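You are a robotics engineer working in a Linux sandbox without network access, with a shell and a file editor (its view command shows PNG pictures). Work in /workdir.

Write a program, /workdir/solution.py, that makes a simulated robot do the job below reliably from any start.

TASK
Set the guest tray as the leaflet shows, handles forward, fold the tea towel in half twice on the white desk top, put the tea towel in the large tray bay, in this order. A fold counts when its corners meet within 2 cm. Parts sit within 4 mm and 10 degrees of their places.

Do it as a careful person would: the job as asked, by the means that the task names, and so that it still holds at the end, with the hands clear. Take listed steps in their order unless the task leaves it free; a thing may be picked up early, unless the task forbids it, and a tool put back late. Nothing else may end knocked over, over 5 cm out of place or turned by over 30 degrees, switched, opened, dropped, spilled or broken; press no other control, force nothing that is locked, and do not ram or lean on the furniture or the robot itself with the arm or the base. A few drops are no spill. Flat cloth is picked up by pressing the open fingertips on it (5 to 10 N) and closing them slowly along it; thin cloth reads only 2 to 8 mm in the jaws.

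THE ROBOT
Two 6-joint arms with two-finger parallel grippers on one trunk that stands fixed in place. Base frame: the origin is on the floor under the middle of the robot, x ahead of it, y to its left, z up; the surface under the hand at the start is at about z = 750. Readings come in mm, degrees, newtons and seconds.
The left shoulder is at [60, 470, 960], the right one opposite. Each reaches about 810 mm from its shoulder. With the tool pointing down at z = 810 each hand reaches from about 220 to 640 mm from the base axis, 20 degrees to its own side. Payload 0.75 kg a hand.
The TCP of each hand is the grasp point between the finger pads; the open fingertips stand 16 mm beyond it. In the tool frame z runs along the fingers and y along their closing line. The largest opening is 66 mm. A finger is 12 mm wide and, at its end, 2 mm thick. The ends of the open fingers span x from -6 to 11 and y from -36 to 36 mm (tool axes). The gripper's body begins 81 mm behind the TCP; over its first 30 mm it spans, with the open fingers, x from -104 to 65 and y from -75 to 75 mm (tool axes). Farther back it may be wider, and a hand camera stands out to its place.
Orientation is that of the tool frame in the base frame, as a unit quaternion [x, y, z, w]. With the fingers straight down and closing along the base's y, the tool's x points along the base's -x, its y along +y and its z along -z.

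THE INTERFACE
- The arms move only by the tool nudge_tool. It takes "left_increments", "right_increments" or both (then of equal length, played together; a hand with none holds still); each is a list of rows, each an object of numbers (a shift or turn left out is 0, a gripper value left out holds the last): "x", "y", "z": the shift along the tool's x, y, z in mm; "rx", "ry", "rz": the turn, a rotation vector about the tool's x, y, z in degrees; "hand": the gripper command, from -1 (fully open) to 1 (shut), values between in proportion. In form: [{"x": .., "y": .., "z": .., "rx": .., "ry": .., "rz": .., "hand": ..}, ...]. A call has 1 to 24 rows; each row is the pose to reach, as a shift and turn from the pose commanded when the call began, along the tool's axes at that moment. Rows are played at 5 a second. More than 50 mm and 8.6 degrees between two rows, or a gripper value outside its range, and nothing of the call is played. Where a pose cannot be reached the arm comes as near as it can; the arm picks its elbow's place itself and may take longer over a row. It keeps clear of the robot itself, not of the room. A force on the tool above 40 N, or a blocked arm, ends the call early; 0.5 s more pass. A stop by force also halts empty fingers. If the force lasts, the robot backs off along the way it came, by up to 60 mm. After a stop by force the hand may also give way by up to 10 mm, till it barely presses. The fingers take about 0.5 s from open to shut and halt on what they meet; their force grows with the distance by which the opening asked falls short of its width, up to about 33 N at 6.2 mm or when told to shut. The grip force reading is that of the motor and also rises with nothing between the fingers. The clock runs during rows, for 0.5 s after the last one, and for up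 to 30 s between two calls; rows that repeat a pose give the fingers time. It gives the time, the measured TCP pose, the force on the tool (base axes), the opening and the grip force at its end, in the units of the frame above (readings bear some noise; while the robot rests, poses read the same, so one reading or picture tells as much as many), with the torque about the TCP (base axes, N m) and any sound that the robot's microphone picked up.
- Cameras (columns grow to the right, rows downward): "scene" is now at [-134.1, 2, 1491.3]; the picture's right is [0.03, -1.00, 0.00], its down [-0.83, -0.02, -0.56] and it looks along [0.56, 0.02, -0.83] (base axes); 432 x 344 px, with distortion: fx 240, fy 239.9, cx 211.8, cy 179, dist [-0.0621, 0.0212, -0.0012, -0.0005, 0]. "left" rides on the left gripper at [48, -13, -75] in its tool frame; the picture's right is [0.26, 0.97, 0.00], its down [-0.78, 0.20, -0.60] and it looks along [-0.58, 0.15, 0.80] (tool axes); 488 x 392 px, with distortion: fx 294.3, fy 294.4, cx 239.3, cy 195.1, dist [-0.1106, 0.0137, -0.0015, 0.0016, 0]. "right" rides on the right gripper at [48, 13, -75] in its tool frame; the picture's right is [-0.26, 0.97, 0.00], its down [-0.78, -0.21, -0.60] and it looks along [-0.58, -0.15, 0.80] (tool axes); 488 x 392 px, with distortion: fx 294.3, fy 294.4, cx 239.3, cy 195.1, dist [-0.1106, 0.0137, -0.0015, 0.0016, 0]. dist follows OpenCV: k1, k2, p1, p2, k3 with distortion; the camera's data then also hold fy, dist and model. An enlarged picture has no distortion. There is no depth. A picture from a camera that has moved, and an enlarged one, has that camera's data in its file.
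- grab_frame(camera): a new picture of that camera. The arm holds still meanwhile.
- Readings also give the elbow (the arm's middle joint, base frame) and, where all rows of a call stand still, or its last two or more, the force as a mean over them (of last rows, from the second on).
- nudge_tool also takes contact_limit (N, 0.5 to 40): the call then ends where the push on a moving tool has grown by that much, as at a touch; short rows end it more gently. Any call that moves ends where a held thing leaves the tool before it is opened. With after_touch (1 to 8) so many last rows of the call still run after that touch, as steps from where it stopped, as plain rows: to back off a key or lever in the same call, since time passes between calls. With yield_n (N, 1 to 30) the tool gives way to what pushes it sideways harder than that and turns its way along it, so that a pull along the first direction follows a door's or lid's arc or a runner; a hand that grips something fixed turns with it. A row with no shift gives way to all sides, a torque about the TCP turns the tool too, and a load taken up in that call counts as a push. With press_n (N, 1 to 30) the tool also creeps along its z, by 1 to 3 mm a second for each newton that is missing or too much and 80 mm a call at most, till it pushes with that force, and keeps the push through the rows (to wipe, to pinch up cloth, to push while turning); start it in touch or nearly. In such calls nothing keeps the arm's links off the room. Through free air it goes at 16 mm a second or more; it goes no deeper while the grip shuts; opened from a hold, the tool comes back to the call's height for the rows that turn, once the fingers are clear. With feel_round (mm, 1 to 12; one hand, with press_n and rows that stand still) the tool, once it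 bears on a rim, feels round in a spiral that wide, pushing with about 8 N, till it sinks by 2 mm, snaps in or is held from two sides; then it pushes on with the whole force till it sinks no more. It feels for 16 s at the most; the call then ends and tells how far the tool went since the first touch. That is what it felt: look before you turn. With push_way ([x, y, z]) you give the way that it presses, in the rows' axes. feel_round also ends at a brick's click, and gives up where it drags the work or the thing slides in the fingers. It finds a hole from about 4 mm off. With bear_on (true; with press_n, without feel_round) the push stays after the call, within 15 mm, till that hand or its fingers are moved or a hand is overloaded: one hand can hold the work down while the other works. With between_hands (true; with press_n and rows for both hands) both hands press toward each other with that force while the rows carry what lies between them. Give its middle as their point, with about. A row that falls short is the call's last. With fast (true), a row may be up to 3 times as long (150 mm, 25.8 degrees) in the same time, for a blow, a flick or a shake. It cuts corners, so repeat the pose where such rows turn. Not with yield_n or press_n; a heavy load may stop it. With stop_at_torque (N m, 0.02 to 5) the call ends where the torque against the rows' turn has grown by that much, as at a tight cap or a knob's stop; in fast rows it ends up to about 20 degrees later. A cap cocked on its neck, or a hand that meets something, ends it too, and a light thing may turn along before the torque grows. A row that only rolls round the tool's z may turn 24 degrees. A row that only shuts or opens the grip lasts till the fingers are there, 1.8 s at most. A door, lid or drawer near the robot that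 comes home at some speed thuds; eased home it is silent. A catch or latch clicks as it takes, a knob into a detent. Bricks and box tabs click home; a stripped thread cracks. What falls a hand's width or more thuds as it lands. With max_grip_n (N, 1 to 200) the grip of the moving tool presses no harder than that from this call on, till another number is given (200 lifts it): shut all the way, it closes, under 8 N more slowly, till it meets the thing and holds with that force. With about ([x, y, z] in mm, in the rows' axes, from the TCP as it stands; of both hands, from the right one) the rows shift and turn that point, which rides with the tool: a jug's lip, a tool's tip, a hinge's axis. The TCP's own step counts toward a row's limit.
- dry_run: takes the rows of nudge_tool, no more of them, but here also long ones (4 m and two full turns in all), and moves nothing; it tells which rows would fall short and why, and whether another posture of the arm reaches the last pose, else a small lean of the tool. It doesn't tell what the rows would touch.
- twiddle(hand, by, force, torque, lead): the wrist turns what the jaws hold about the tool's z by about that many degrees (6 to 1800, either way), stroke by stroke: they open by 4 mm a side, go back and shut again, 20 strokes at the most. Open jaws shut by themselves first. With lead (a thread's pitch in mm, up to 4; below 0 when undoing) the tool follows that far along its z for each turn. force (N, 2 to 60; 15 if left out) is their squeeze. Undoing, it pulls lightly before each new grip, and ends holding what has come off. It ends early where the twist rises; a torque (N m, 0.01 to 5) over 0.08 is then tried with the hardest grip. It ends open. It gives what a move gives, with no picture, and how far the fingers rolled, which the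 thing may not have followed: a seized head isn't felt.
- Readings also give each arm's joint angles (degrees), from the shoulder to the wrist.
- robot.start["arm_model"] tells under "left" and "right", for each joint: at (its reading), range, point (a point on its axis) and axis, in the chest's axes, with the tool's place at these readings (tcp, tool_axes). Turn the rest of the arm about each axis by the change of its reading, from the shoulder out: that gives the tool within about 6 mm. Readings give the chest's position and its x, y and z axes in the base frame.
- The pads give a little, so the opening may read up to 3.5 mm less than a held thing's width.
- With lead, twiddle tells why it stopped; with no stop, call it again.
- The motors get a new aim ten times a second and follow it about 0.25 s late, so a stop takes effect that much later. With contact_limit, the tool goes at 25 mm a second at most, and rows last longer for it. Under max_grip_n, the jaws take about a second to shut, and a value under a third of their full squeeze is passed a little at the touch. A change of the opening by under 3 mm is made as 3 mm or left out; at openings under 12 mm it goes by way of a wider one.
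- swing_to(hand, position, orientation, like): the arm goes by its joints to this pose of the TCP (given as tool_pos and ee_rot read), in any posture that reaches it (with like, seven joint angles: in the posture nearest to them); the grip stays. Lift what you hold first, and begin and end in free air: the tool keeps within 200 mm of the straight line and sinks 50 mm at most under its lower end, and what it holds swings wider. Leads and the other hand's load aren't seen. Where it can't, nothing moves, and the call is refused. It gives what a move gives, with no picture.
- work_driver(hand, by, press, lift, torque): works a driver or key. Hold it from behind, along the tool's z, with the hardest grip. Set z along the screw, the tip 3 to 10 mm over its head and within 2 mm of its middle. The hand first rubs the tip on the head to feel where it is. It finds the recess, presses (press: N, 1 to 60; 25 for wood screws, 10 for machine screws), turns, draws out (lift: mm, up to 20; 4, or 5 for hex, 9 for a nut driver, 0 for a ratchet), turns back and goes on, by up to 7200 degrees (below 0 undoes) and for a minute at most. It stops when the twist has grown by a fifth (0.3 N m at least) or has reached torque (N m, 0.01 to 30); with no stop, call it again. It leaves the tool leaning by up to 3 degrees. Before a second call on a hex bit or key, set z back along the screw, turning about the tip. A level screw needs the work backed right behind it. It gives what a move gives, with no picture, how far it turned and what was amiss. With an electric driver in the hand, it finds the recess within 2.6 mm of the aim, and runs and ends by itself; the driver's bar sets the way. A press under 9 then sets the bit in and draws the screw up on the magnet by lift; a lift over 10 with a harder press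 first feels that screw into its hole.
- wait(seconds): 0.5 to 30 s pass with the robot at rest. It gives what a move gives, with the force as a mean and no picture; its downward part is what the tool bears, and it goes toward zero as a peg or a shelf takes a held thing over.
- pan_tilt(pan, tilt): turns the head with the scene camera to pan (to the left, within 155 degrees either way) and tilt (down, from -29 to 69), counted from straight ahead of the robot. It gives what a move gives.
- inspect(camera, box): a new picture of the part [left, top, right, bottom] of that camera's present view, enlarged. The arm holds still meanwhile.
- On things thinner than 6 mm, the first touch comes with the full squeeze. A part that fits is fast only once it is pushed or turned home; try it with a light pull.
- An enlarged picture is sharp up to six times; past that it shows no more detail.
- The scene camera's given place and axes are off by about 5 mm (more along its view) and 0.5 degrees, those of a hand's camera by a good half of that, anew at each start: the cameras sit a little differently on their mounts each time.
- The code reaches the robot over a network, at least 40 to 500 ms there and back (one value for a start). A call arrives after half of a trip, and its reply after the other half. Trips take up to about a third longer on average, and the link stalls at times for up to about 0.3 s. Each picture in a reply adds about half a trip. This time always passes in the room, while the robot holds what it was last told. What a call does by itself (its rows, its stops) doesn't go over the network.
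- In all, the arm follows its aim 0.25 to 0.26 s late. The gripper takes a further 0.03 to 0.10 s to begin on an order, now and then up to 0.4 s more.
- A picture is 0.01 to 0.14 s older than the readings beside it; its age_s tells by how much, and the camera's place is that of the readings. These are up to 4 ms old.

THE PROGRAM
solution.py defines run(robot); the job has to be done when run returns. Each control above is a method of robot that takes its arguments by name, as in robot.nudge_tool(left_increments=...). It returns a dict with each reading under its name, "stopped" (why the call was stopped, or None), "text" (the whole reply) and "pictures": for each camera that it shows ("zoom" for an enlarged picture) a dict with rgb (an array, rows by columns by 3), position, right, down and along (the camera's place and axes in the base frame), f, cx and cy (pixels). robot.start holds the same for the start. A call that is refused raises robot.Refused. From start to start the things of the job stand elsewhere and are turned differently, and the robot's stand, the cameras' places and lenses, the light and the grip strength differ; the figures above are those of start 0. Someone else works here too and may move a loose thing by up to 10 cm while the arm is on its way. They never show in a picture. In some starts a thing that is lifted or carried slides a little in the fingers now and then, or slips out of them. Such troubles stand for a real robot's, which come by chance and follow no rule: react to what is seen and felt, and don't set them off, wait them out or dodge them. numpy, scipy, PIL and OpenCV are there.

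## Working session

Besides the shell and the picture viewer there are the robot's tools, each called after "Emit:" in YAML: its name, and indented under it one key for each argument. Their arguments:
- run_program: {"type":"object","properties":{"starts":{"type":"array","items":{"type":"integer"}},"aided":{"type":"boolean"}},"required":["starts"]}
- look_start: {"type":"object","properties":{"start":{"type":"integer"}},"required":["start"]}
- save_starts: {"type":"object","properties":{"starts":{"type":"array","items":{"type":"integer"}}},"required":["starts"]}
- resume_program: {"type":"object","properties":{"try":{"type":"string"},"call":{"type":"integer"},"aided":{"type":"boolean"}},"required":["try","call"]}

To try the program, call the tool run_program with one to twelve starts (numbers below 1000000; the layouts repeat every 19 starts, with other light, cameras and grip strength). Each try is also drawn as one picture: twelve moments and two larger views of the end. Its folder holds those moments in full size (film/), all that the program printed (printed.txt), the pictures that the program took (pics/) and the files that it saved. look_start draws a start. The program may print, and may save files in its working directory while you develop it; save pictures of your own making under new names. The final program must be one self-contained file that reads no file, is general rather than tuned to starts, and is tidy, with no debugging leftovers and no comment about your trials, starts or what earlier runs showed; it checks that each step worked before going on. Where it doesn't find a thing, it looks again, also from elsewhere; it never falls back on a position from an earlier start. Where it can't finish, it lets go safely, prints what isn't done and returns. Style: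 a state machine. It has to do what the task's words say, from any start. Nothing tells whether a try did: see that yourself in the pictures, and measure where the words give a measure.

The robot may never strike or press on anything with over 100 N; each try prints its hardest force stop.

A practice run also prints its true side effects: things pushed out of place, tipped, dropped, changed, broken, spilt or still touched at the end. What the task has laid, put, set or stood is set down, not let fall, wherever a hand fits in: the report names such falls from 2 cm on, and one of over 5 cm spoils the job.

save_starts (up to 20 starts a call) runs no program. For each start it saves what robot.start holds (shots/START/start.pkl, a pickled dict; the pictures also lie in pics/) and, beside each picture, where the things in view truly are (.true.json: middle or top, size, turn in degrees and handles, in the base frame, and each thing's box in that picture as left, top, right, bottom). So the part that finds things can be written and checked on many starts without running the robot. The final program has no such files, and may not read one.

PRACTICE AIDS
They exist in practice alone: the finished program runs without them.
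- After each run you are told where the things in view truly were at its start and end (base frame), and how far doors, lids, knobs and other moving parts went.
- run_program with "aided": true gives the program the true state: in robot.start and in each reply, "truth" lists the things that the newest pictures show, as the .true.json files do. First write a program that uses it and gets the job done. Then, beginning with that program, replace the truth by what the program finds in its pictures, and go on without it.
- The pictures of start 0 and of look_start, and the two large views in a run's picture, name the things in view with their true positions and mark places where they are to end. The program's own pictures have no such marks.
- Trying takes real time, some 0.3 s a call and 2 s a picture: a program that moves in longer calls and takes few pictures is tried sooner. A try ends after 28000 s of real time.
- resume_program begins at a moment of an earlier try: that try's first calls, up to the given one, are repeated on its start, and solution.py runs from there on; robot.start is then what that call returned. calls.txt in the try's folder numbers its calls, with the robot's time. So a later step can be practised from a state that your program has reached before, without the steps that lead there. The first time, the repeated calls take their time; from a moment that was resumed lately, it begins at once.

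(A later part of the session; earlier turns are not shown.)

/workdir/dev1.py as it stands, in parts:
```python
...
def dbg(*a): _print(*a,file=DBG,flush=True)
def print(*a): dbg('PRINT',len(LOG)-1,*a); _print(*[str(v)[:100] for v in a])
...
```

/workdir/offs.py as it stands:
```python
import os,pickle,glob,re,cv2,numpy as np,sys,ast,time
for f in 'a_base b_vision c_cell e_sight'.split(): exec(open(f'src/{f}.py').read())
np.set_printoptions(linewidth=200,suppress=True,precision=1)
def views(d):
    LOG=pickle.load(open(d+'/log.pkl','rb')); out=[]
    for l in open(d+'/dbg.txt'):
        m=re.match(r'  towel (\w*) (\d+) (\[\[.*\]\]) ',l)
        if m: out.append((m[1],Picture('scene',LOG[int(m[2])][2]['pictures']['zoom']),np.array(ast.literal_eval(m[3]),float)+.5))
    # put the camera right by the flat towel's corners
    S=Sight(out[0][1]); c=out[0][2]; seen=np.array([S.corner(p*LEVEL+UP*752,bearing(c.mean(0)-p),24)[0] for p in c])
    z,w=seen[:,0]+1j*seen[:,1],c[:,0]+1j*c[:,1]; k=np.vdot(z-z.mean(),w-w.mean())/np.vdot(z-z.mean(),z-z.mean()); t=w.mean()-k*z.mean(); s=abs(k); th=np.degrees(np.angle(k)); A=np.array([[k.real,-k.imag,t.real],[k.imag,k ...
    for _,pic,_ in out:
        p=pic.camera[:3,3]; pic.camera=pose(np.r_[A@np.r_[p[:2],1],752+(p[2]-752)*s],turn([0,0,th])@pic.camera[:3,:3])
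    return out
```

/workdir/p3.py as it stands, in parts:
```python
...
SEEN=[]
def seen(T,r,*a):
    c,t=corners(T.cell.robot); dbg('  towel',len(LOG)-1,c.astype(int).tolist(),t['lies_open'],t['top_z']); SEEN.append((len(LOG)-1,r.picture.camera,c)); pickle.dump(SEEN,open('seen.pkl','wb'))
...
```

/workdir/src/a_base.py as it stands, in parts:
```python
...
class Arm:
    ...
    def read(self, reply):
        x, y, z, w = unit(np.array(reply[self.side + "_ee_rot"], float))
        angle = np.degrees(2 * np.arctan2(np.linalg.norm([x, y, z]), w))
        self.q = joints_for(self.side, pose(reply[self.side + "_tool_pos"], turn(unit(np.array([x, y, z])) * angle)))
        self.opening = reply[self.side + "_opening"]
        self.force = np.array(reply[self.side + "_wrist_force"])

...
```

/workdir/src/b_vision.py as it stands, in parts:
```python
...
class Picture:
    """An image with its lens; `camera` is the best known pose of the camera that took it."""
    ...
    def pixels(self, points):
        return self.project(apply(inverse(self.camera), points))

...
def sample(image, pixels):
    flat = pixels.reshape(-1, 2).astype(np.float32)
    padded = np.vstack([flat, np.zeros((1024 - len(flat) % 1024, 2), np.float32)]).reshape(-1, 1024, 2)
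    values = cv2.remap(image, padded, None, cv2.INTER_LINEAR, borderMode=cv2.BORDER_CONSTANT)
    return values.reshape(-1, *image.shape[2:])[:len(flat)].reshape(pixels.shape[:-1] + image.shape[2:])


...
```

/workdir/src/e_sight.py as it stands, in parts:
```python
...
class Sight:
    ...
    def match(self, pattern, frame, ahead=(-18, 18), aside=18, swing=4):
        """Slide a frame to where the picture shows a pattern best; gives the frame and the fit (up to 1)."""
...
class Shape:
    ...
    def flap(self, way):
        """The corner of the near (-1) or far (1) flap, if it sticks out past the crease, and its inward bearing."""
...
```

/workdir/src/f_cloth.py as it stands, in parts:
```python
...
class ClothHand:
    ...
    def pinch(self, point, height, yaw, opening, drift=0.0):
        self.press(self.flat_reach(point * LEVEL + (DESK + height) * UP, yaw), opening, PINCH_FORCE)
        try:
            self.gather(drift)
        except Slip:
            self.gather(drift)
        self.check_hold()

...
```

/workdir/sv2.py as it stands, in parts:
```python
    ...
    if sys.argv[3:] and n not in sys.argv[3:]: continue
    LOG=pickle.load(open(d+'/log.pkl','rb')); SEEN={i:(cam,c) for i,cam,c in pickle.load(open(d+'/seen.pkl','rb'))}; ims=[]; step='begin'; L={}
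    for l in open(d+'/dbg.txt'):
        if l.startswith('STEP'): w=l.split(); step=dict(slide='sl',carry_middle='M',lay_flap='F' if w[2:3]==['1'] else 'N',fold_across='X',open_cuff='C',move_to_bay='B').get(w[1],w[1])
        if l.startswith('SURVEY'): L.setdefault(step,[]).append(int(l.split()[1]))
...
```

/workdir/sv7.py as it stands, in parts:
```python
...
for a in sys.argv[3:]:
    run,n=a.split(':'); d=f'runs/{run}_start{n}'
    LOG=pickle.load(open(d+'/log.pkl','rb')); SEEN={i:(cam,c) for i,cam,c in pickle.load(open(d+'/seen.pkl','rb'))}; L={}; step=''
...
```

View /workdir/v/a.png

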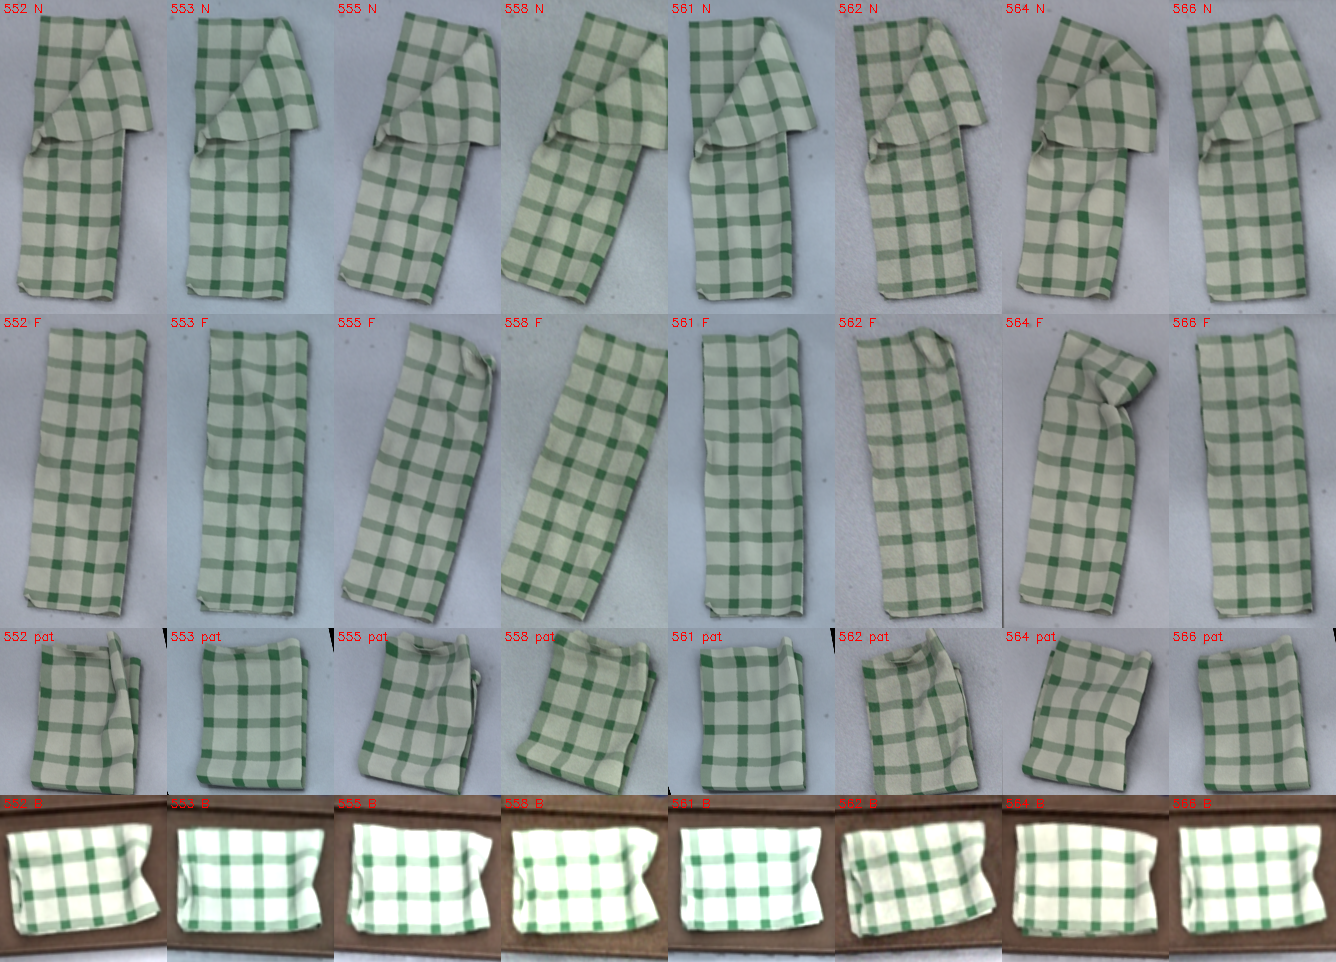

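```bash
cd /workdir; cat > sv8.py <<'E'
# sv8.py run:start ... : pictures before and during carry_middle
exec(open('offs.py').read())
cols=[]; S=1.6
for a in sys.argv[1:]:
    run,n=a.split(':'); d=f'runs/{run}_start{n}'
    LOG=pickle.load(open(d+'/log.pkl','rb')); SEEN={i:(cam,c) for i,cam,c in pickle.load(open(d+'/seen.pkl','rb'))}; idx=[]; on=False; last=None
    for l in open(d+'/dbg.txt'):
        if l.startswith('STEP'):
            on='carry_middle' in l
            if on: idx=[last]
        if l.startswith('  towel'):
            last=int(l.split()[1])
            if on: idx.append(last)
        if on and (l.startswith('    pressed') or l.startswith('    closed')): print(n,l.strip())
    ims=[]; m=SEEN[idx[0]][1].mean(0)
    for i in idx[:3]+idx[-1:]:
        pic=Picture('scene',LOG[i][2]['pictures']['zoom']); pic.camera,c=SEEN[i]
        s,t=np.meshgrid(np.arange(240,-240,-S),np.arange(200,-200,-S),indexing='ij'); pts=m+s[...,None]*[1,0,0]+t[...,None]*[0,1,0]; pts[...,2]=753
        rgb=sample(pic.rgb,pic.pixels(pts)); im=np.clip(rgb*150/np.median(rgb),0,255).astype(np.uint8)[:,:,::-1].copy(); cv2.putText(im,f'{n} {i}',(3,12),0,.4,(0,0,255),1); ims.append(im)
    print(n,np.round(SEEN[idx[1]][1]-SEEN[idx[0]][1]).astype(int).tolist())
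    cols.append(np.vstack(ims))
cv2.imwrite('v/a.png',np.hstack(cols))
E
python3 sv8.py 041:534 042:564 039:495 042:553 042:562
```

```text
534 pressed 30 [ 2.8 -1.1 -0.4] roll -0.5
534 closed 1.9
534 [[1, -5, 0], [5, -8, 0], [-12, -13, 0], [1, -12, 0]]
564 pressed 29 [ 0.1 -0.7 -0.9] roll -0.4
564 closed 2.0
564 [[1, -3, 0], [3, -6, 0], [-14, -11, 0], [1, -11, 0]]
495 pressed 29 [-0.1  0.2 -0.7] roll -0.9
495 closed 2.2
495 [[1, -3, 0], [3, -7, 0], [-10, -9, 0], [0, -9, 0]]
553 pressed 29 [ 0.2 -1.2 -0.6] roll -0.7
553 closed 2.2
553 [[2, -3, 0], [2, -6, 0], [-2, -7, 0], [-1, -6, 0]]
562 pressed 30 [1.3 0.1 0.6] roll -1.3
562 closed 1.9
562 [[3, -6, 0], [6, -9, 0], [0, -10, 0], [1, -8, 0]]
```

View /workdir/v/a.png

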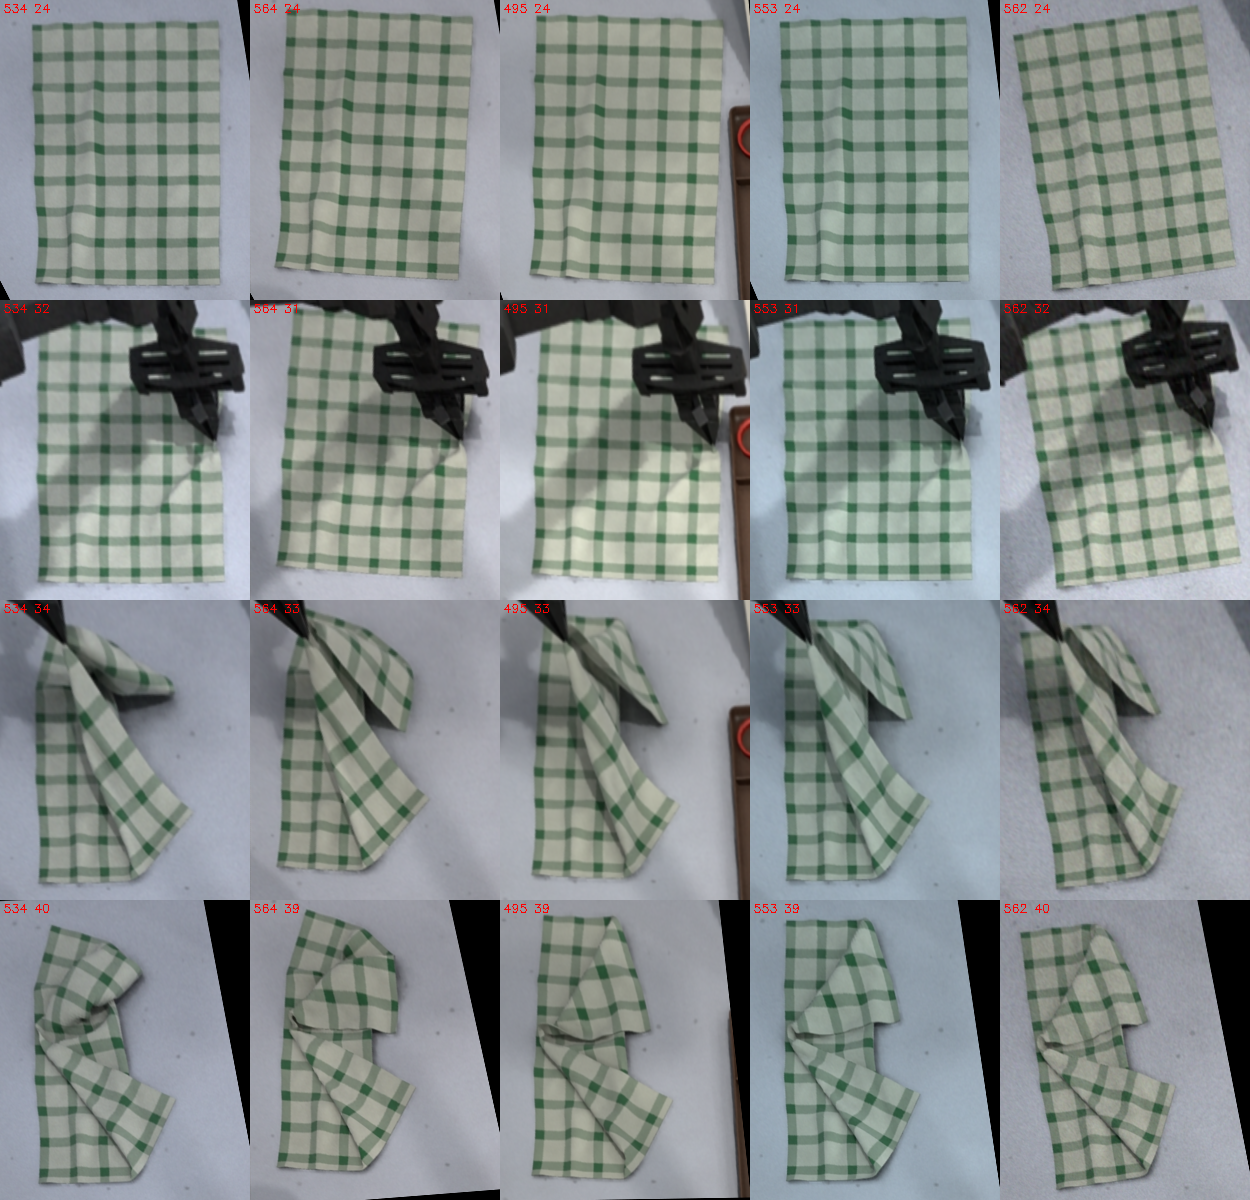

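```bash
cd /workdir; cat > an42.py <<'E'
import sys,re,glob,numpy as np,ast
rows=[]
for run in sys.argv[1:]:
  for d in sorted(glob.glob(f'runs/{run}_*'),key=lambda s:int(s.split('start')[1])):
    n=int(d.split('start')[1]); on=False; T=[]; H=[]; last=None; P=None; cl=0
    for l in open(d+'/dbg.txt'):
        if l.startswith('STEP'):
            if T: break
            on='carry_middle' in l
            if on: T=[last]
        m=re.match(r'  towel (\d+) (\[\[.*\]\])',l)
        if m:
            last=np.array(ast.literal_eval(m[2]),float)
            if on: T.append(last)
        if l.startswith('    hold') and on: H.append(np.array(l[l.index('[')+1:l.index(']')].split(),float))
        if l.startswith('    pressed') and on: P=np.array(l[l.index('[')+1:l.index(']')].split(),float)
        if l.startswith('    closed') and on: cl=float(l.split()[-1])
    if len(T)<4 or P is None: continue
    u=T[0][3]-T[0][0]; u[2]=0; u/=np.linalg.norm(u); v=np.array([-u[1],u[0],0]); R=np.array([u,v,[0,0,1]]); o=T[0][3]*[1,1,0]+[0,0,750]
    D=(T[1]-T[0])@R.T; e=(T[-1]-T[-1][3])@R.T
    rows.append([int(run),n,*(R@(H[0]-o))[:2],cl,D[1,0],D[2,0],D[1,0]-D[2,0],D[:,1].mean(),((T[-1][3]-T[1][3])@R.T)[1],*e[2,:2],*(R@P)])
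rows=np.array(rows); np.set_printoptions(suppress=True,linewidth=170,precision=1)
print(len(rows),'run n pinch(2) closed dc1 dc2 shorten slide c3drag flap(2) pressed(3)')
print(rows[np.argsort(-rows[:,7])][:14]); print('mean',rows.mean(0)); print('sd',rows.std(0)); print(np.corrcoef(rows.T)[[7,10]].round(2)*100)
print(np.bincount(np.clip(rows[:,7],0,30).astype(int)))
E
python3 an42.py 030 031 032 033 034 035 036 037 038 039 040 041 042
```

```text
153 run n pinch(2) closed dc1 dc2 shorten slide c3drag flap(2) pressed(3)
[[  37.   464.  -184.6 -281.5    2.2    5.5  -12.    17.5   -9.2   -8.  -182.2 -161.2    1.6   -1.     2.2]
 [  35.   420.  -198.8 -283.5    2.2    3.9  -13.1   17.1  -11.2  -22.  -211.2 -161.5    1.3   -1.4    1.7]
 [  41.   534.  -188.1 -290.     1.9    4.9  -12.1   17.    -9.5  -19.   -99.8 -110.3    2.8   -1.1   -0.4]
 [  42.   564.  -176.9 -282.4    2.     3.3  -13.3   16.7   -7.9  -20.  -189.4 -153.3    0.1   -0.7   -0.9]
 [  35.   424.  -197.1 -290.2    1.8   11.6   -3.    14.7   -8.6   -2.8 -161.6 -204.9    1.1   -0.1    1.5]
 [  39.   495.  -189.6 -287.     2.2    3.2   -9.7   12.9   -7.    -3.  -177.5 -175.7   -0.1    0.2   -0.7]
 [  34.   400.  -196.9 -290.4    2.     6.3   -2.8    9.1   -7.    -4.9 -169.1 -189.4    0.3   -1.1    1.7]
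 [  33.   397.  -196.2 -287.7    2.     5.2   -3.8    9.    -7.    -4.9 -176.2 -181.8    1.    -1.6    0.7]
 [  31.   357.  -191.4 -280.1    1.9    1.    -7.4    8.3   -7.3   -4.5 -172.5 -168.4    0.4   -0.9    1.6]
 [  38.   476.  -185.6 -290.5    1.9    3.3   -4.7    8.    -8.3   -4.9 -172.4 -181.5   -0.2   -1.     0.7]
 [  38.   474.  -189.7 -279.1    1.9    4.    -3.8    7.8   -6.8   -5.5 -168.6 -176.9    1.    -1.3   -0.1]
 [  30.   324.  -179.  -285.9    1.9    3.3   -3.7    7.    -7.7   -2.9 -159.8 -168.1    1.6   -1.     1.8]
 [  37.   467.  -186.7 -293.6    2.1    6.2   -0.5    6.8   -9.9   -3.4 -168.2 -184.4    1.    -0.3    2.3]
 [  34.   411.  -198.  -290.5    2.2    5.6   -1.2    6.7   -8.1   -4.  -164.7 -191.7    1.4   -1.3    2.6]]
mean [  36.   443.4 -188.2 -285.9    2.1    2.8   -2.6    5.4   -6.7   -4.5 -164.2 -178.4    0.9   -0.4    0.9]
sd [ 3.8 71.5  7.5  3.5  0.2  1.6  2.1  2.4  1.5  2.7  9.9 11.3  0.7  0.6  1. ]
[[  9.   9. -10.   2. -13.  51. -77. 100. -49. -60. -17.  27.   4. -16.   1.]
 [ 15.  14.   5. -17.   1.   1.  20. -17.   8.   4. 100.  23.   8.   3.  -7.]]
[ 0  0  4 23 57 43 15  2  2  1  0  0  1  0  1  0  1  3]
```

```bash
cd /workdir; cat src/d_parts.py
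```

```text
# -------------------------------------------------------- holders and cups

RIM_IN_HAND = {"holder": np.array([1.5, 0, -4]), "cup": np.array([1.5, 0, 3])}
SQUEEZE = {"holder": 20, "cup": 3}
CUP_IN_JAWS = 55.4
LEANS, TURNS = np.array([0, 10, 19, 27, 34, -10, -20]), np.arange(0, 360, 10)
NEVER = 1e4
BUMP = 14  # newtons of push that end a descent


def grip_on(thing, lean, turned):
    """Pose of the tool, in the frame of a thing's stand, that takes it round its rim."""
    return tool_pose(thing.height * UP, turned, lean, RIM_IN_HAND[thing.kind])


def backed(tool, distance):
    """The pose drawn back and up, so that the hand's camera keeps in view what was between the fingers."""
    return raised(tool @ pose((0, 0, -.75 * distance)), .25 * distance)


def outline_of(thing):
    """Points on a thing, in the frame of its stand."""
    around = heading(np.arange(0, 360, 30))
    handle = [(50, 0, 16), (50, 0, 36)] if thing.kind == "holder" else np.zeros((0, 3))
    return np.vstack([thing.foot_radius * around, thing.top_radius * around + thing.height * UP, handle])


class Parts:
    """Moves holders and cups; where one grip won't do, by way of the large bay."""

    def __init__(self, cell):
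        self.cell, self.world = cell, cell.world
        self.in_hand = None
        self.tried = []  # grips that came to nothing

    def place_in_ring(self, holder):
        ring = self.world.rings[self.world.holders.index(holder)]
        return spun(pose(self.world.foot(ring), self.cell.tray()[:3, :3]), 180)

    def rests_at(self, thing, stand):
        off = inverse(stand) @ self.world.stand(thing)
        return (thing.found and np.linalg.norm(off[:2, 3]) < 3.8 and off[2, 3] < 2.8 and off[2, 2] > np.cos(np.radians(5))
                and (thing.kind == "cup" or abs(bearing(off[:3, 0])) < 6.5))

    def is_set(self, holder):
        """Whether a holder sits in its ring with the handle forward."""
        return self.rests_at(holder, self.place_in_ring(holder))

    def all_set(self):
        return all(self.is_set(holder) and self.world.cup_in(holder) for holder in self.world.holders)

    def free_spot(self, thing):
        """A free stand in the large bay that both arms reach."""
        tray = self.cell.tray()
        middle = apply(inverse(tray), (0, 0, 0))[1].clip(-45, 45)
        spots = [tray @ pose((-RINGS_TO_BAY + ahead, aside, 0)) for ahead, aside in
                 ((0, middle), (0, 75), (0, -75), (45, middle), (-45, middle))]
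        return max(spots, key=lambda spot: min(self.cell.clearance(apply(spot, outline_of(thing)), [thing], 0), 35))

    def costs(self, arm, thing, stand):
        """How awkward each grip (lean, turn) is on a thing at this stand."""
        tools = [stand @ grip_on(thing, lean, turned) for lean in LEANS for turned in TURNS]
        reach = np.array([arm.ease(raised(tool, 20)) for tool in tools])
        room = self.cell.clearance(np.array([apply(tool, GRIPPER) for tool in tools]), [thing], DESK - 20)
        costs = (12 / np.maximum(reach, .1)) ** 2 + (8 / np.maximum(room, .1)) ** 2 + NEVER * ((reach < 3) | (room < 2))
        for tried in self.tried:
            costs += 2 * (np.linalg.norm((tools - tried) * [40, 40, 40, 1], axis=(1, 2)) < 25)
        return costs.reshape(len(LEANS), -1) + ((LEANS[:, None] - 8) / 25) ** 2 + .7 * (LEANS[:, None] <= 0)

    def plan(self, thing, goal):
        """The first hop of the easiest way to a goal: its cost, arm, grip, and the stand where it ends."""
        spot, arms = self.free_spot(thing), list(self.cell.arms.values())
        start, relay, end = (np.array([[np.roll(costs, -spin, 1) for spin in range(len(TURNS))]
                                       for costs in (self.costs(arm, thing, stand) for arm in arms)])
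                             for stand in (self.world.stand(thing), spot, goal))
        if thing.kind == "holder":
            end[:, 1:] = NEVER
            for costs in (start, relay):
                costs += NEVER * (abs(wrap(2 * TURNS)) > 100)
        onward = (relay + end.min(1, keepdims=True)).min((0, 2, 3))
        ways = np.array([start[:, :1] + end, start[:, :1] + relay + onward[:, None, None] + 3])
        relayed, side, spin, lean, turned = np.unravel_index(np.argmin(ways), ways.shape)
        if ways.min() >= NEVER:
            raise Trouble(f"no grip was found for the {thing}")
        return (ways.min(), arms[side], grip_on(thing, LEANS[lean], TURNS[turned]),
                spun(spot if relayed else goal, TURNS[spin]))

    def hop(self, thing, goal):
        """Bring a thing to its goal, or else into the large bay."""
        _, arm, grip, _ = self.plan(thing, goal)
        self.tried.append(self.world.stand(thing) @ grip)
        self.cell.make_way(arm)
        self.look(arm, thing, backed(self.tried[-1], 110), 20)
        self.tried.pop()
        _, chosen, grip, stand = self.plan(thing, goal)
        if chosen is arm and not self.rests_at(thing, goal):
            self.tried.append(self.world.stand(thing) @ grip)
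            self.take(arm, thing, grip)
            self.tried.pop()
            self.set_down(arm, thing, stand)

    def look(self, arm, thing, tool, doubt):
        """Look at a thing from this pose of the tool, doubting the camera's aim by so many pixels."""
        self.cell.travel(arm, arm.within_reach(tool))
        picture = self.cell.photo(arm)
        if not doubt or thing not in self.world.learn(picture, doubt=doubt)[0]:
            self.world.loosen(thing, 4, 2, 5)
            self.world.track(picture, thing, 14)
            if thing not in self.world.learn(picture)[0]:
                raise Trouble(f"the {thing} is not where it was")

    def take(self, arm, thing, grip):
        world, rim = self.world, RIM_IN_HAND[thing.kind]
        arm.jaws(66)
        planned = world.stand(thing)
        world.loosen(thing, 1.5, 1, 2)
        self.look(arm, thing, raised(planned @ grip, 42), 10)
        stand = world.stand(thing)
        if thing.kind == "holder" and abs(wrap(thing.handle() - bearing(planned[:3, 0]))) > 12:
            raise Trouble(f"the handle of the {thing} is not where it seemed")
        tool, top = stand @ grip, world.top(thing)
        arm.line(raised(tool, 22 - rim[2]), 14)
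        arm.settle(top + (22 - rim[2]) * UP, rim)
        self.cell.touch_tray(.3)
        arm.settle(top, rim, 1.8, 2, contact_limit=BUMP)
        arm.jaws(0, 0, max_grip_n=SQUEEZE[thing.kind])
        if not 35 < arm.opening < 63:
            raise Trouble(f"the jaws missed the {thing}")
        self.in_hand = arm, thing, inverse(arm.tool()) @ stand
        arm.line(arm.within_reach(raised(arm.tool(), 30)), 10)

    def look_in_hand(self):
        """Measure anew how the thing sits between the fingers."""
        arm, thing, held = self.in_hand
        if arm.opening < 30:
            raise Trouble(f"the {thing} slipped out of the fingers")
        picture = self.cell.photo(arm)
        self.world.expect(thing, arm.tool() @ held, 3, 3, 3)
        if thing.kind == "cup":
            thing.squash = arm.tool()[:3, 1] * (CUP_IN_JAWS - arm.opening) / 2
        self.world.track(picture, thing, 8)
        if thing in self.world.learn(picture)[0]:
            held = inverse(self.world.frames(picture, self.world.x)[0]) @ self.world.stand(thing)
            self.in_hand = arm, thing, held
        return held

    def set_down(self, arm, thing, stand):
        world = self.world
        in_holder = stand[2, 3] > TRAY_FLOOR + CUP_SEAT / 2
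        above, brink, drop = (50, 42, 3) if in_holder else (30, 13, 1)
        held = self.look_in_hand()
        body = np.vstack([GRIPPER, apply(held, outline_of(thing))])
        self.cell.travel(arm, arm.within_reach(raised(stand, above) @ inverse(held)), body, [thing])
        held = self.look_in_hand()
        arm.line(raised(stand, brink) @ inverse(held), 10)
        arm.settle(stand[:3, 3] + brink * UP, held[:3, 3])
        if in_holder:
            arm.line(raised(stand, 20) @ inverse(held), 8)
        arm.settle(stand[:3, 3] + drop * UP, held[:3, 3], 1.8, 2, contact_limit=BUMP)
        arm.jaws(66, 66)
        self.in_hand = None
        for holder in world.holders:
            if np.linalg.norm(world.foot(holder) - stand[:3, 3]) < 20:
                world.loosen(holder, .7, .5, 1)
                holder.handle_votes *= 3 / max(holder.handle_votes.max(), 3)
        world.expect(thing, stand, 2, 1.5, 2)
        self.cell.touch_tray(.4)
        arm.settle(arm.tool()[:3, 3] + 24 * UP, tries=1)
        self.look(arm, thing, backed(arm.tool(), 72), 0)

    def put_aside(self):
        """Set the thing in hand, if there is one, down in the large bay, turned as it suits the arm."""
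        if not self.in_hand:
            return
        arm, thing, held = self.in_hand
        spot = self.free_spot(thing)

        def comfort(stand):
            tool = stand @ inverse(held)
            return min(arm.ease(raised(tool, 20)), self.cell.clearance(apply(tool, GRIPPER), [thing], DESK - 20))

        try:
            if arm.opening > 30:
                arm.line(arm.within_reach(raised(arm.tool(), 30)), 10)
                self.set_down(arm, thing, max((spun(spot, spin) for spin in TURNS), key=comfort))
        finally:
            thing.found, self.in_hand = False, None
```

```bash
cd /workdir; cat src/c_cell.py
```

```text
# --------------------------------------------------------------- work cell

TRAY_FLOOR, TRAY_RIM = DESK + 5, DESK + 20
PLATE_EDGE, PLATE_TOP = 190.0, 835.0
RINGS_TO_BAY, RINGS_TO_MIDDLE, TRAY_HALF = 171.0, 116.0, np.array([160.0, 145.0])
SEARCH_LOW, SEARCH_HIGH = np.array([180.0, -620.0]), np.array([800.0, 660.0])
SHEET_HALF_WIDTH, SHEET_LENGTH, SHEET_SLOPE = 210.0, 300.0, np.array([0.49, 0.0, 0.872])
SHEET_TO_WALL = 172.0
SEARCH_VIEWS = ((400, -300), (580, -330), (430, -40), (400, -500), (450, 300))


def box_corners(low, high, top=DESK + 70):
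    return np.array([(x, y, z) for x in (low[0], high[0]) for y in (low[1], high[1]) for z in (DESK, top)])


def gripper_points(opening=66.0):
    """Points on the outside of the fingers and of the gripper's body, in the tool frame."""
    points = []
    for back in (0, 8, 16, 26, 36, 50, 65, 80, 97):
        points += [(x, side * (opening / 2 + y), 16 - back) for side in (1, -1) for y in (0, 2.5 + .41 * back)
                   for x in np.linspace(max(-3 - .35 * back, -28), min(8.5 + .22 * back, 24), 3)]
    for x, y, z in (((-30, 30), 75, (-81, -115)), ((-104, -50), 27, (-84, -140)), ((36, 66), 30, (-66, -100)),
                    ((-40, 50), 38, (-115, -200))):
        points += [(a, b, c) for a in np.linspace(*x, 4) for b in np.linspace(-y, y, 2 + y // 10) for c in z]
    return np.array(points, float)


GRIPPER = gripper_points()


class Cell:
    """The two arms, the cameras, and what is known of the desk."""

    def __init__(self, robot):
        self.robot, self.world = robot, World()
        self.arms = {side: Arm(robot, side, lambda side=side: self.world.x[self.world.arm[side]]) for side in SIDES}
        self.overview = Picture("scene", robot.start["pictures"]["scene"])
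        self.first_sights = {side: Picture(side, robot.start["pictures"][side], self.arms[side]) for side in SIDES}
        self.leaflet = None

    def photo(self, arm):
        picture = Picture(arm.side, self.robot.grab_frame(camera=arm.side)["pictures"][arm.side], arm)
        self.world.aim(picture)
        return picture

    def zoom(self, points):
        """An enlarged scene picture that takes in these points."""
        self.world.aim(self.overview)
        pixels = np.clip(self.overview.pixels(points), 0, np.array(self.overview.light.shape[::-1]) - 1)
        box = [int(value) for value in np.r_[pixels.min(0), np.ceil(pixels.max(0))]]
        picture = Picture("scene", self.robot.inspect(camera="scene", box=box)["pictures"]["zoom"])
        self.world.aim(picture)
        return picture

    def turn_head(self, pan, tilt):
        self.robot.pan_tilt(pan=pan, tilt=tilt)
        self.overview = Picture("scene", self.robot.grab_frame(camera="scene")["pictures"]["scene"])

    def park(self, arm):
        """Take an arm up and aside, out of the scene camera's view."""
        outward = np.sign(SHOULDER[arm.side][1])
        aside = tool_pose(np.array([300, 540 * outward, DESK + 260]), 10 * outward, 0)
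        if np.linalg.norm((arm.tool() - aside)[:3, 3]) > 30:
            self.travel(arm, aside)

    def make_way(self, arm=None):
        """Park every arm but this one."""
        for other in self.arms.values():
            if other is not arm:
                self.park(other)

    def wall(self):
        """The x of the wall behind the desk, which the leaflet stands before."""
        return np.inf if self.leaflet is None else self.leaflet[0, 3] + SHEET_TO_WALL

    def clearance(self, points, but=(), floor=TRAY_RIM):
        """Least gap between the points (..., n, 3) and the floor, the robot's plate, the wall, the leaflet and the things."""
        world = self.world
        gaps = [points[..., 2] - floor, np.maximum(points[..., 0] - PLATE_EDGE, points[..., 2] - PLATE_TOP),
                self.wall() - points[..., 0]]
        for thing in world.holders + world.cups:
            if thing.found and thing not in but:
                offset = points - world.top(thing)
                gaps.append(np.maximum(np.linalg.norm(offset[..., :2], axis=-1) - thing.top_radius, offset[..., 2]))
                if thing.kind == "holder":
                    gaps.append(self.handle_gap(points, thing))
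        if self.leaflet is not None:
            x, y, z = np.moveaxis(apply(inverse(self.leaflet), points), -1, 0)
            ahead = z * SHEET_SLOPE[0] - x * SHEET_SLOPE[2]
            gaps.append(np.max([ahead, abs(y) - SHEET_HALF_WIDTH, z - SHEET_LENGTH * SHEET_SLOPE[2]], 0) - 5)
        return np.min(gaps, 0).min(-1)

    def handle_gap(self, points, holder):
        offset = points - self.world.top(holder) - 41 * heading(holder.handle())
        return np.maximum(np.linalg.norm(offset[..., :2], axis=-1) - 9, offset[..., 2])

    def travel(self, arm, goal, body=GRIPPER, but=()):
        """Move through free air to a pose, by the first of some routes that is clear."""
        start, end = arm.q, arm.solve(goal)
        if end is None:
            raise Trouble(f"a pose is beyond the reach of the {arm.side} arm")

        def gap(q):
            return self.clearance(apply(arm.tool(q), body), but)

        def lifted(q, height, back):
            tool = raised(arm.tool(q), height)
            tool[:2, 3] -= back * heading(q[0])[:2]
            return arm.solve(tool) if arm.margin(tool) > -8 else q

        wanted, rated = min(12, gap(start) - 2, gap(end) - 2), []
        for height, back in ((0, 0), (25, 0), (0, 50), (50, 0), (50, 60), (50, 130), (100, 30), (100, 130)):
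            route = [start, lifted(start, height, back), lifted(end, height, back), end] if height + back else [start, end]
            least = min(gap(q) for a, b in zip(route, route[1:])
                        for q in np.linspace(a, b, 3 + int(abs(b - a).max() / 3)))
            rated.append((least, route))
            if least >= wanted:
                break
        arm.swing(max(rated, key=lambda pair: pair[0])[1])

    def find_rings(self):
        """Find the tray by its four rings."""
        world, low, high = self.world, np.array([330.0, -260.0]), np.array([660.0, 320.0])
        for _ in range(2):
            picture = self.zoom(box_corners(low, high, DESK + 20))
            feet = [world.foot(ring) for ring in world.rings if world.spot(picture, ring, low, high, TRAY_FLOOR, .1)]
            if len(feet) < 2:
                low, high = SEARCH_LOW, SEARCH_HIGH
                continue
            low, high = np.min(feet, 0)[:2] - 110, np.max(feet, 0)[:2] + 110
        if len(world.learn(picture, world.rings)[0]) < 4:
            raise Lost("the tray's rings are not to be seen")

    def tray(self):
        """Pose of the tray: at the middle of the row of rings, x pointing away from the large bay."""
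        feet = np.array([self.world.foot(ring) for ring in self.world.rings])
        row = np.linalg.svd(feet - feet.mean(0))[2][0]
        return pose(feet.mean(0), turn([0, 0, bearing(row * np.sign(row[1])) - 90]))

    def find_leaflet(self):
        """Find the leaning sheet behind the tray by its outline: it is warmer in tone than the room."""
        middle = self.tray()[:3, 3] * [1, 1, 0] + [90, -70, DESK]
        picture = self.zoom(np.vstack([box_corners(middle - [60, 300, 0], middle + [0, 300, 0]), middle + [200, 0, 280]]))
        warmth = (picture.rgb[..., 0] - picture.rgb[..., 2]) / picture.light

        def outline(grow):
            corners = [side * (SHEET_HALF_WIDTH + grow) * heading(90) + up * SHEET_SLOPE for side, up in
                       ((1, -grow), (-1, -grow), (-1, SHEET_LENGTH + grow), (1, SHEET_LENGTH + grow))]
            return np.linspace(corners, np.roll(corners, 1, 0), 14)[1:-1].reshape(-1, 3)

        places, rated = middle + np.mgrid[-60:61:3, -120:121:3, 0:1].reshape(3, -1).T, []
        for yaw in range(-9, 10, 2):
            inside, outside = (sample(warmth, picture.pixels(places[:, None] + outline(grow) @ turn([0, 0, yaw]).T))
                               for grow in (-4, 4))
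            scores = np.tanh((inside - outside) / .06).mean(1)
            rated.append((scores.max(), pose(places[np.argmax(scores)], turn([0, 0, yaw]))))
        score, self.leaflet = max(rated, key=lambda pair: pair[0])
        if score < 0.25:
            raise Lost("the leaflet is not to be seen")

    def find_things(self, things):
        """Find holders and cups afresh, first beside the tray and then anywhere on the desk."""
        world, beside = self.world, self.tray()[1, 3] - 130
        for thing in things:
            thing.found = False
        for low, high in (((180, -600), (790, beside)), ((180, -640), (520, beside + 40)), ((450, -640), (800, beside + 40)),
                          ((180, beside - 40), (640, beside + 320)), ((180, beside + 240), (800, 660))):
            lost = [thing for thing in things if not thing.found]
            if not lost:
                break
            picture = self.zoom(box_corners(low, high))
            spotted = [thing for thing in lost if world.spot(picture, thing, low, high, DESK + 3, 3)]
            for thing in world.learn(picture, spotted + world.rings)[1]:
                thing.found = thing.kind == "ring"

    def search_by_hand(self):
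        """Look down on the desk through the hands' cameras, for the holders and cups that the head does not see."""
        world = self.world
        for x, y in SEARCH_VIEWS:
            lost = [thing for thing in world.holders + world.cups if not thing.found]
            if not lost:
                break
            arm, middle = self.arms["left" if y > 0 else "right"], np.array([x, y, DESK])
            self.make_way(arm)
            self.travel(arm, arm.within_reach(tool_pose(middle, bearing(middle - SHOULDER[arm.side]), 35, (-130, 0, 200))))
            picture = self.photo(arm)
            world.learn(picture, doubt=12)
            spotted = [thing for thing in lost if world.spot(picture, thing, middle - 170, middle + 170, DESK + 3, 3)]
            for thing in world.learn(picture, spotted)[1]:
                thing.found = False

    def touch_tray(self, shift):
        """Allow that a touch has slid the tray, and all that stands on it, by about `shift` mm."""
        world, to_tray = self.world, inverse(self.tray())
        world.jog([thing for thing in world.things if thing.found
                   and (abs(apply(to_tray, world.foot(thing))[:2] + [RINGS_TO_MIDDLE, 0]) < TRAY_HALF).all()], shift)

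    def check_things(self):
        """Look over the desk from above, and find anew whatever is not where it was."""
        world, loose, missed = self.world, self.world.holders + self.world.cups, []
        self.make_way()
        for near_tray in (True, False):
            group = [thing for thing in loose if thing.found and (world.foot(thing)[1] > self.tray()[1, 3] - 150) == near_tray]
            group += world.rings * near_tray
            if group:
                feet = np.array([world.foot(thing) for thing in group])
                missed += world.learn(self.zoom(box_corners(feet.min(0) - 60, feet.max(0) + 60)), group, near_tray)[1]
        for thing in loose:
            thing.found &= thing not in missed or bool(thing.kind == "holder" and world.cup_in(thing))
        self.find_things([thing for thing in loose if not thing.found])

    def calibrate(self, arm):
        """Show the rings to a hand's camera from several sides, to learn the errors of its arm."""
        world, tray, side = self.world, self.tray(), np.sign(SHOULDER[arm.side][1])
        world.seat_camera([self.first_sights[arm.side], self.photo(arm)])
        views = [(25, 0, 18, (-50, 0, 185)), (45, -85, 8, (-70, 0, 130)), (50, -40, 30, (-20, 0, 125)),
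                 (70, 25, 0, (-60, 0, 150)), (30, -15, 5, (-200, 0, 190))]
        if arm.side == "left":
            views += [(60, -55, 25, (-190, 0, 300)), (60, -100, 25, (-170, 0, 290))]
        confirmed = 0
        for along, yaw, lean, at in views:
            goal = tool_pose(apply(tray, (0, along * side, 0)), yaw * side, lean, at)
            for _ in range(20):
                if arm.margin(goal) < 12 or self.clearance(apply(goal, GRIPPER)) < 25:
                    goal[:3, 3] += 6 * unit(SHOULDER[arm.side] - goal[:3, 3])
            self.travel(arm, goal)
            picture = self.photo(arm)
            seen, _ = world.learn(picture, None if confirmed else world.rings, doubt=(64, 24, 12)[min(confirmed, 2)])
            confirmed += len(seen) >= 2
        if confirmed < 3:
            raise Trouble(f"the {arm.side} hand's camera did not find the rings")
```

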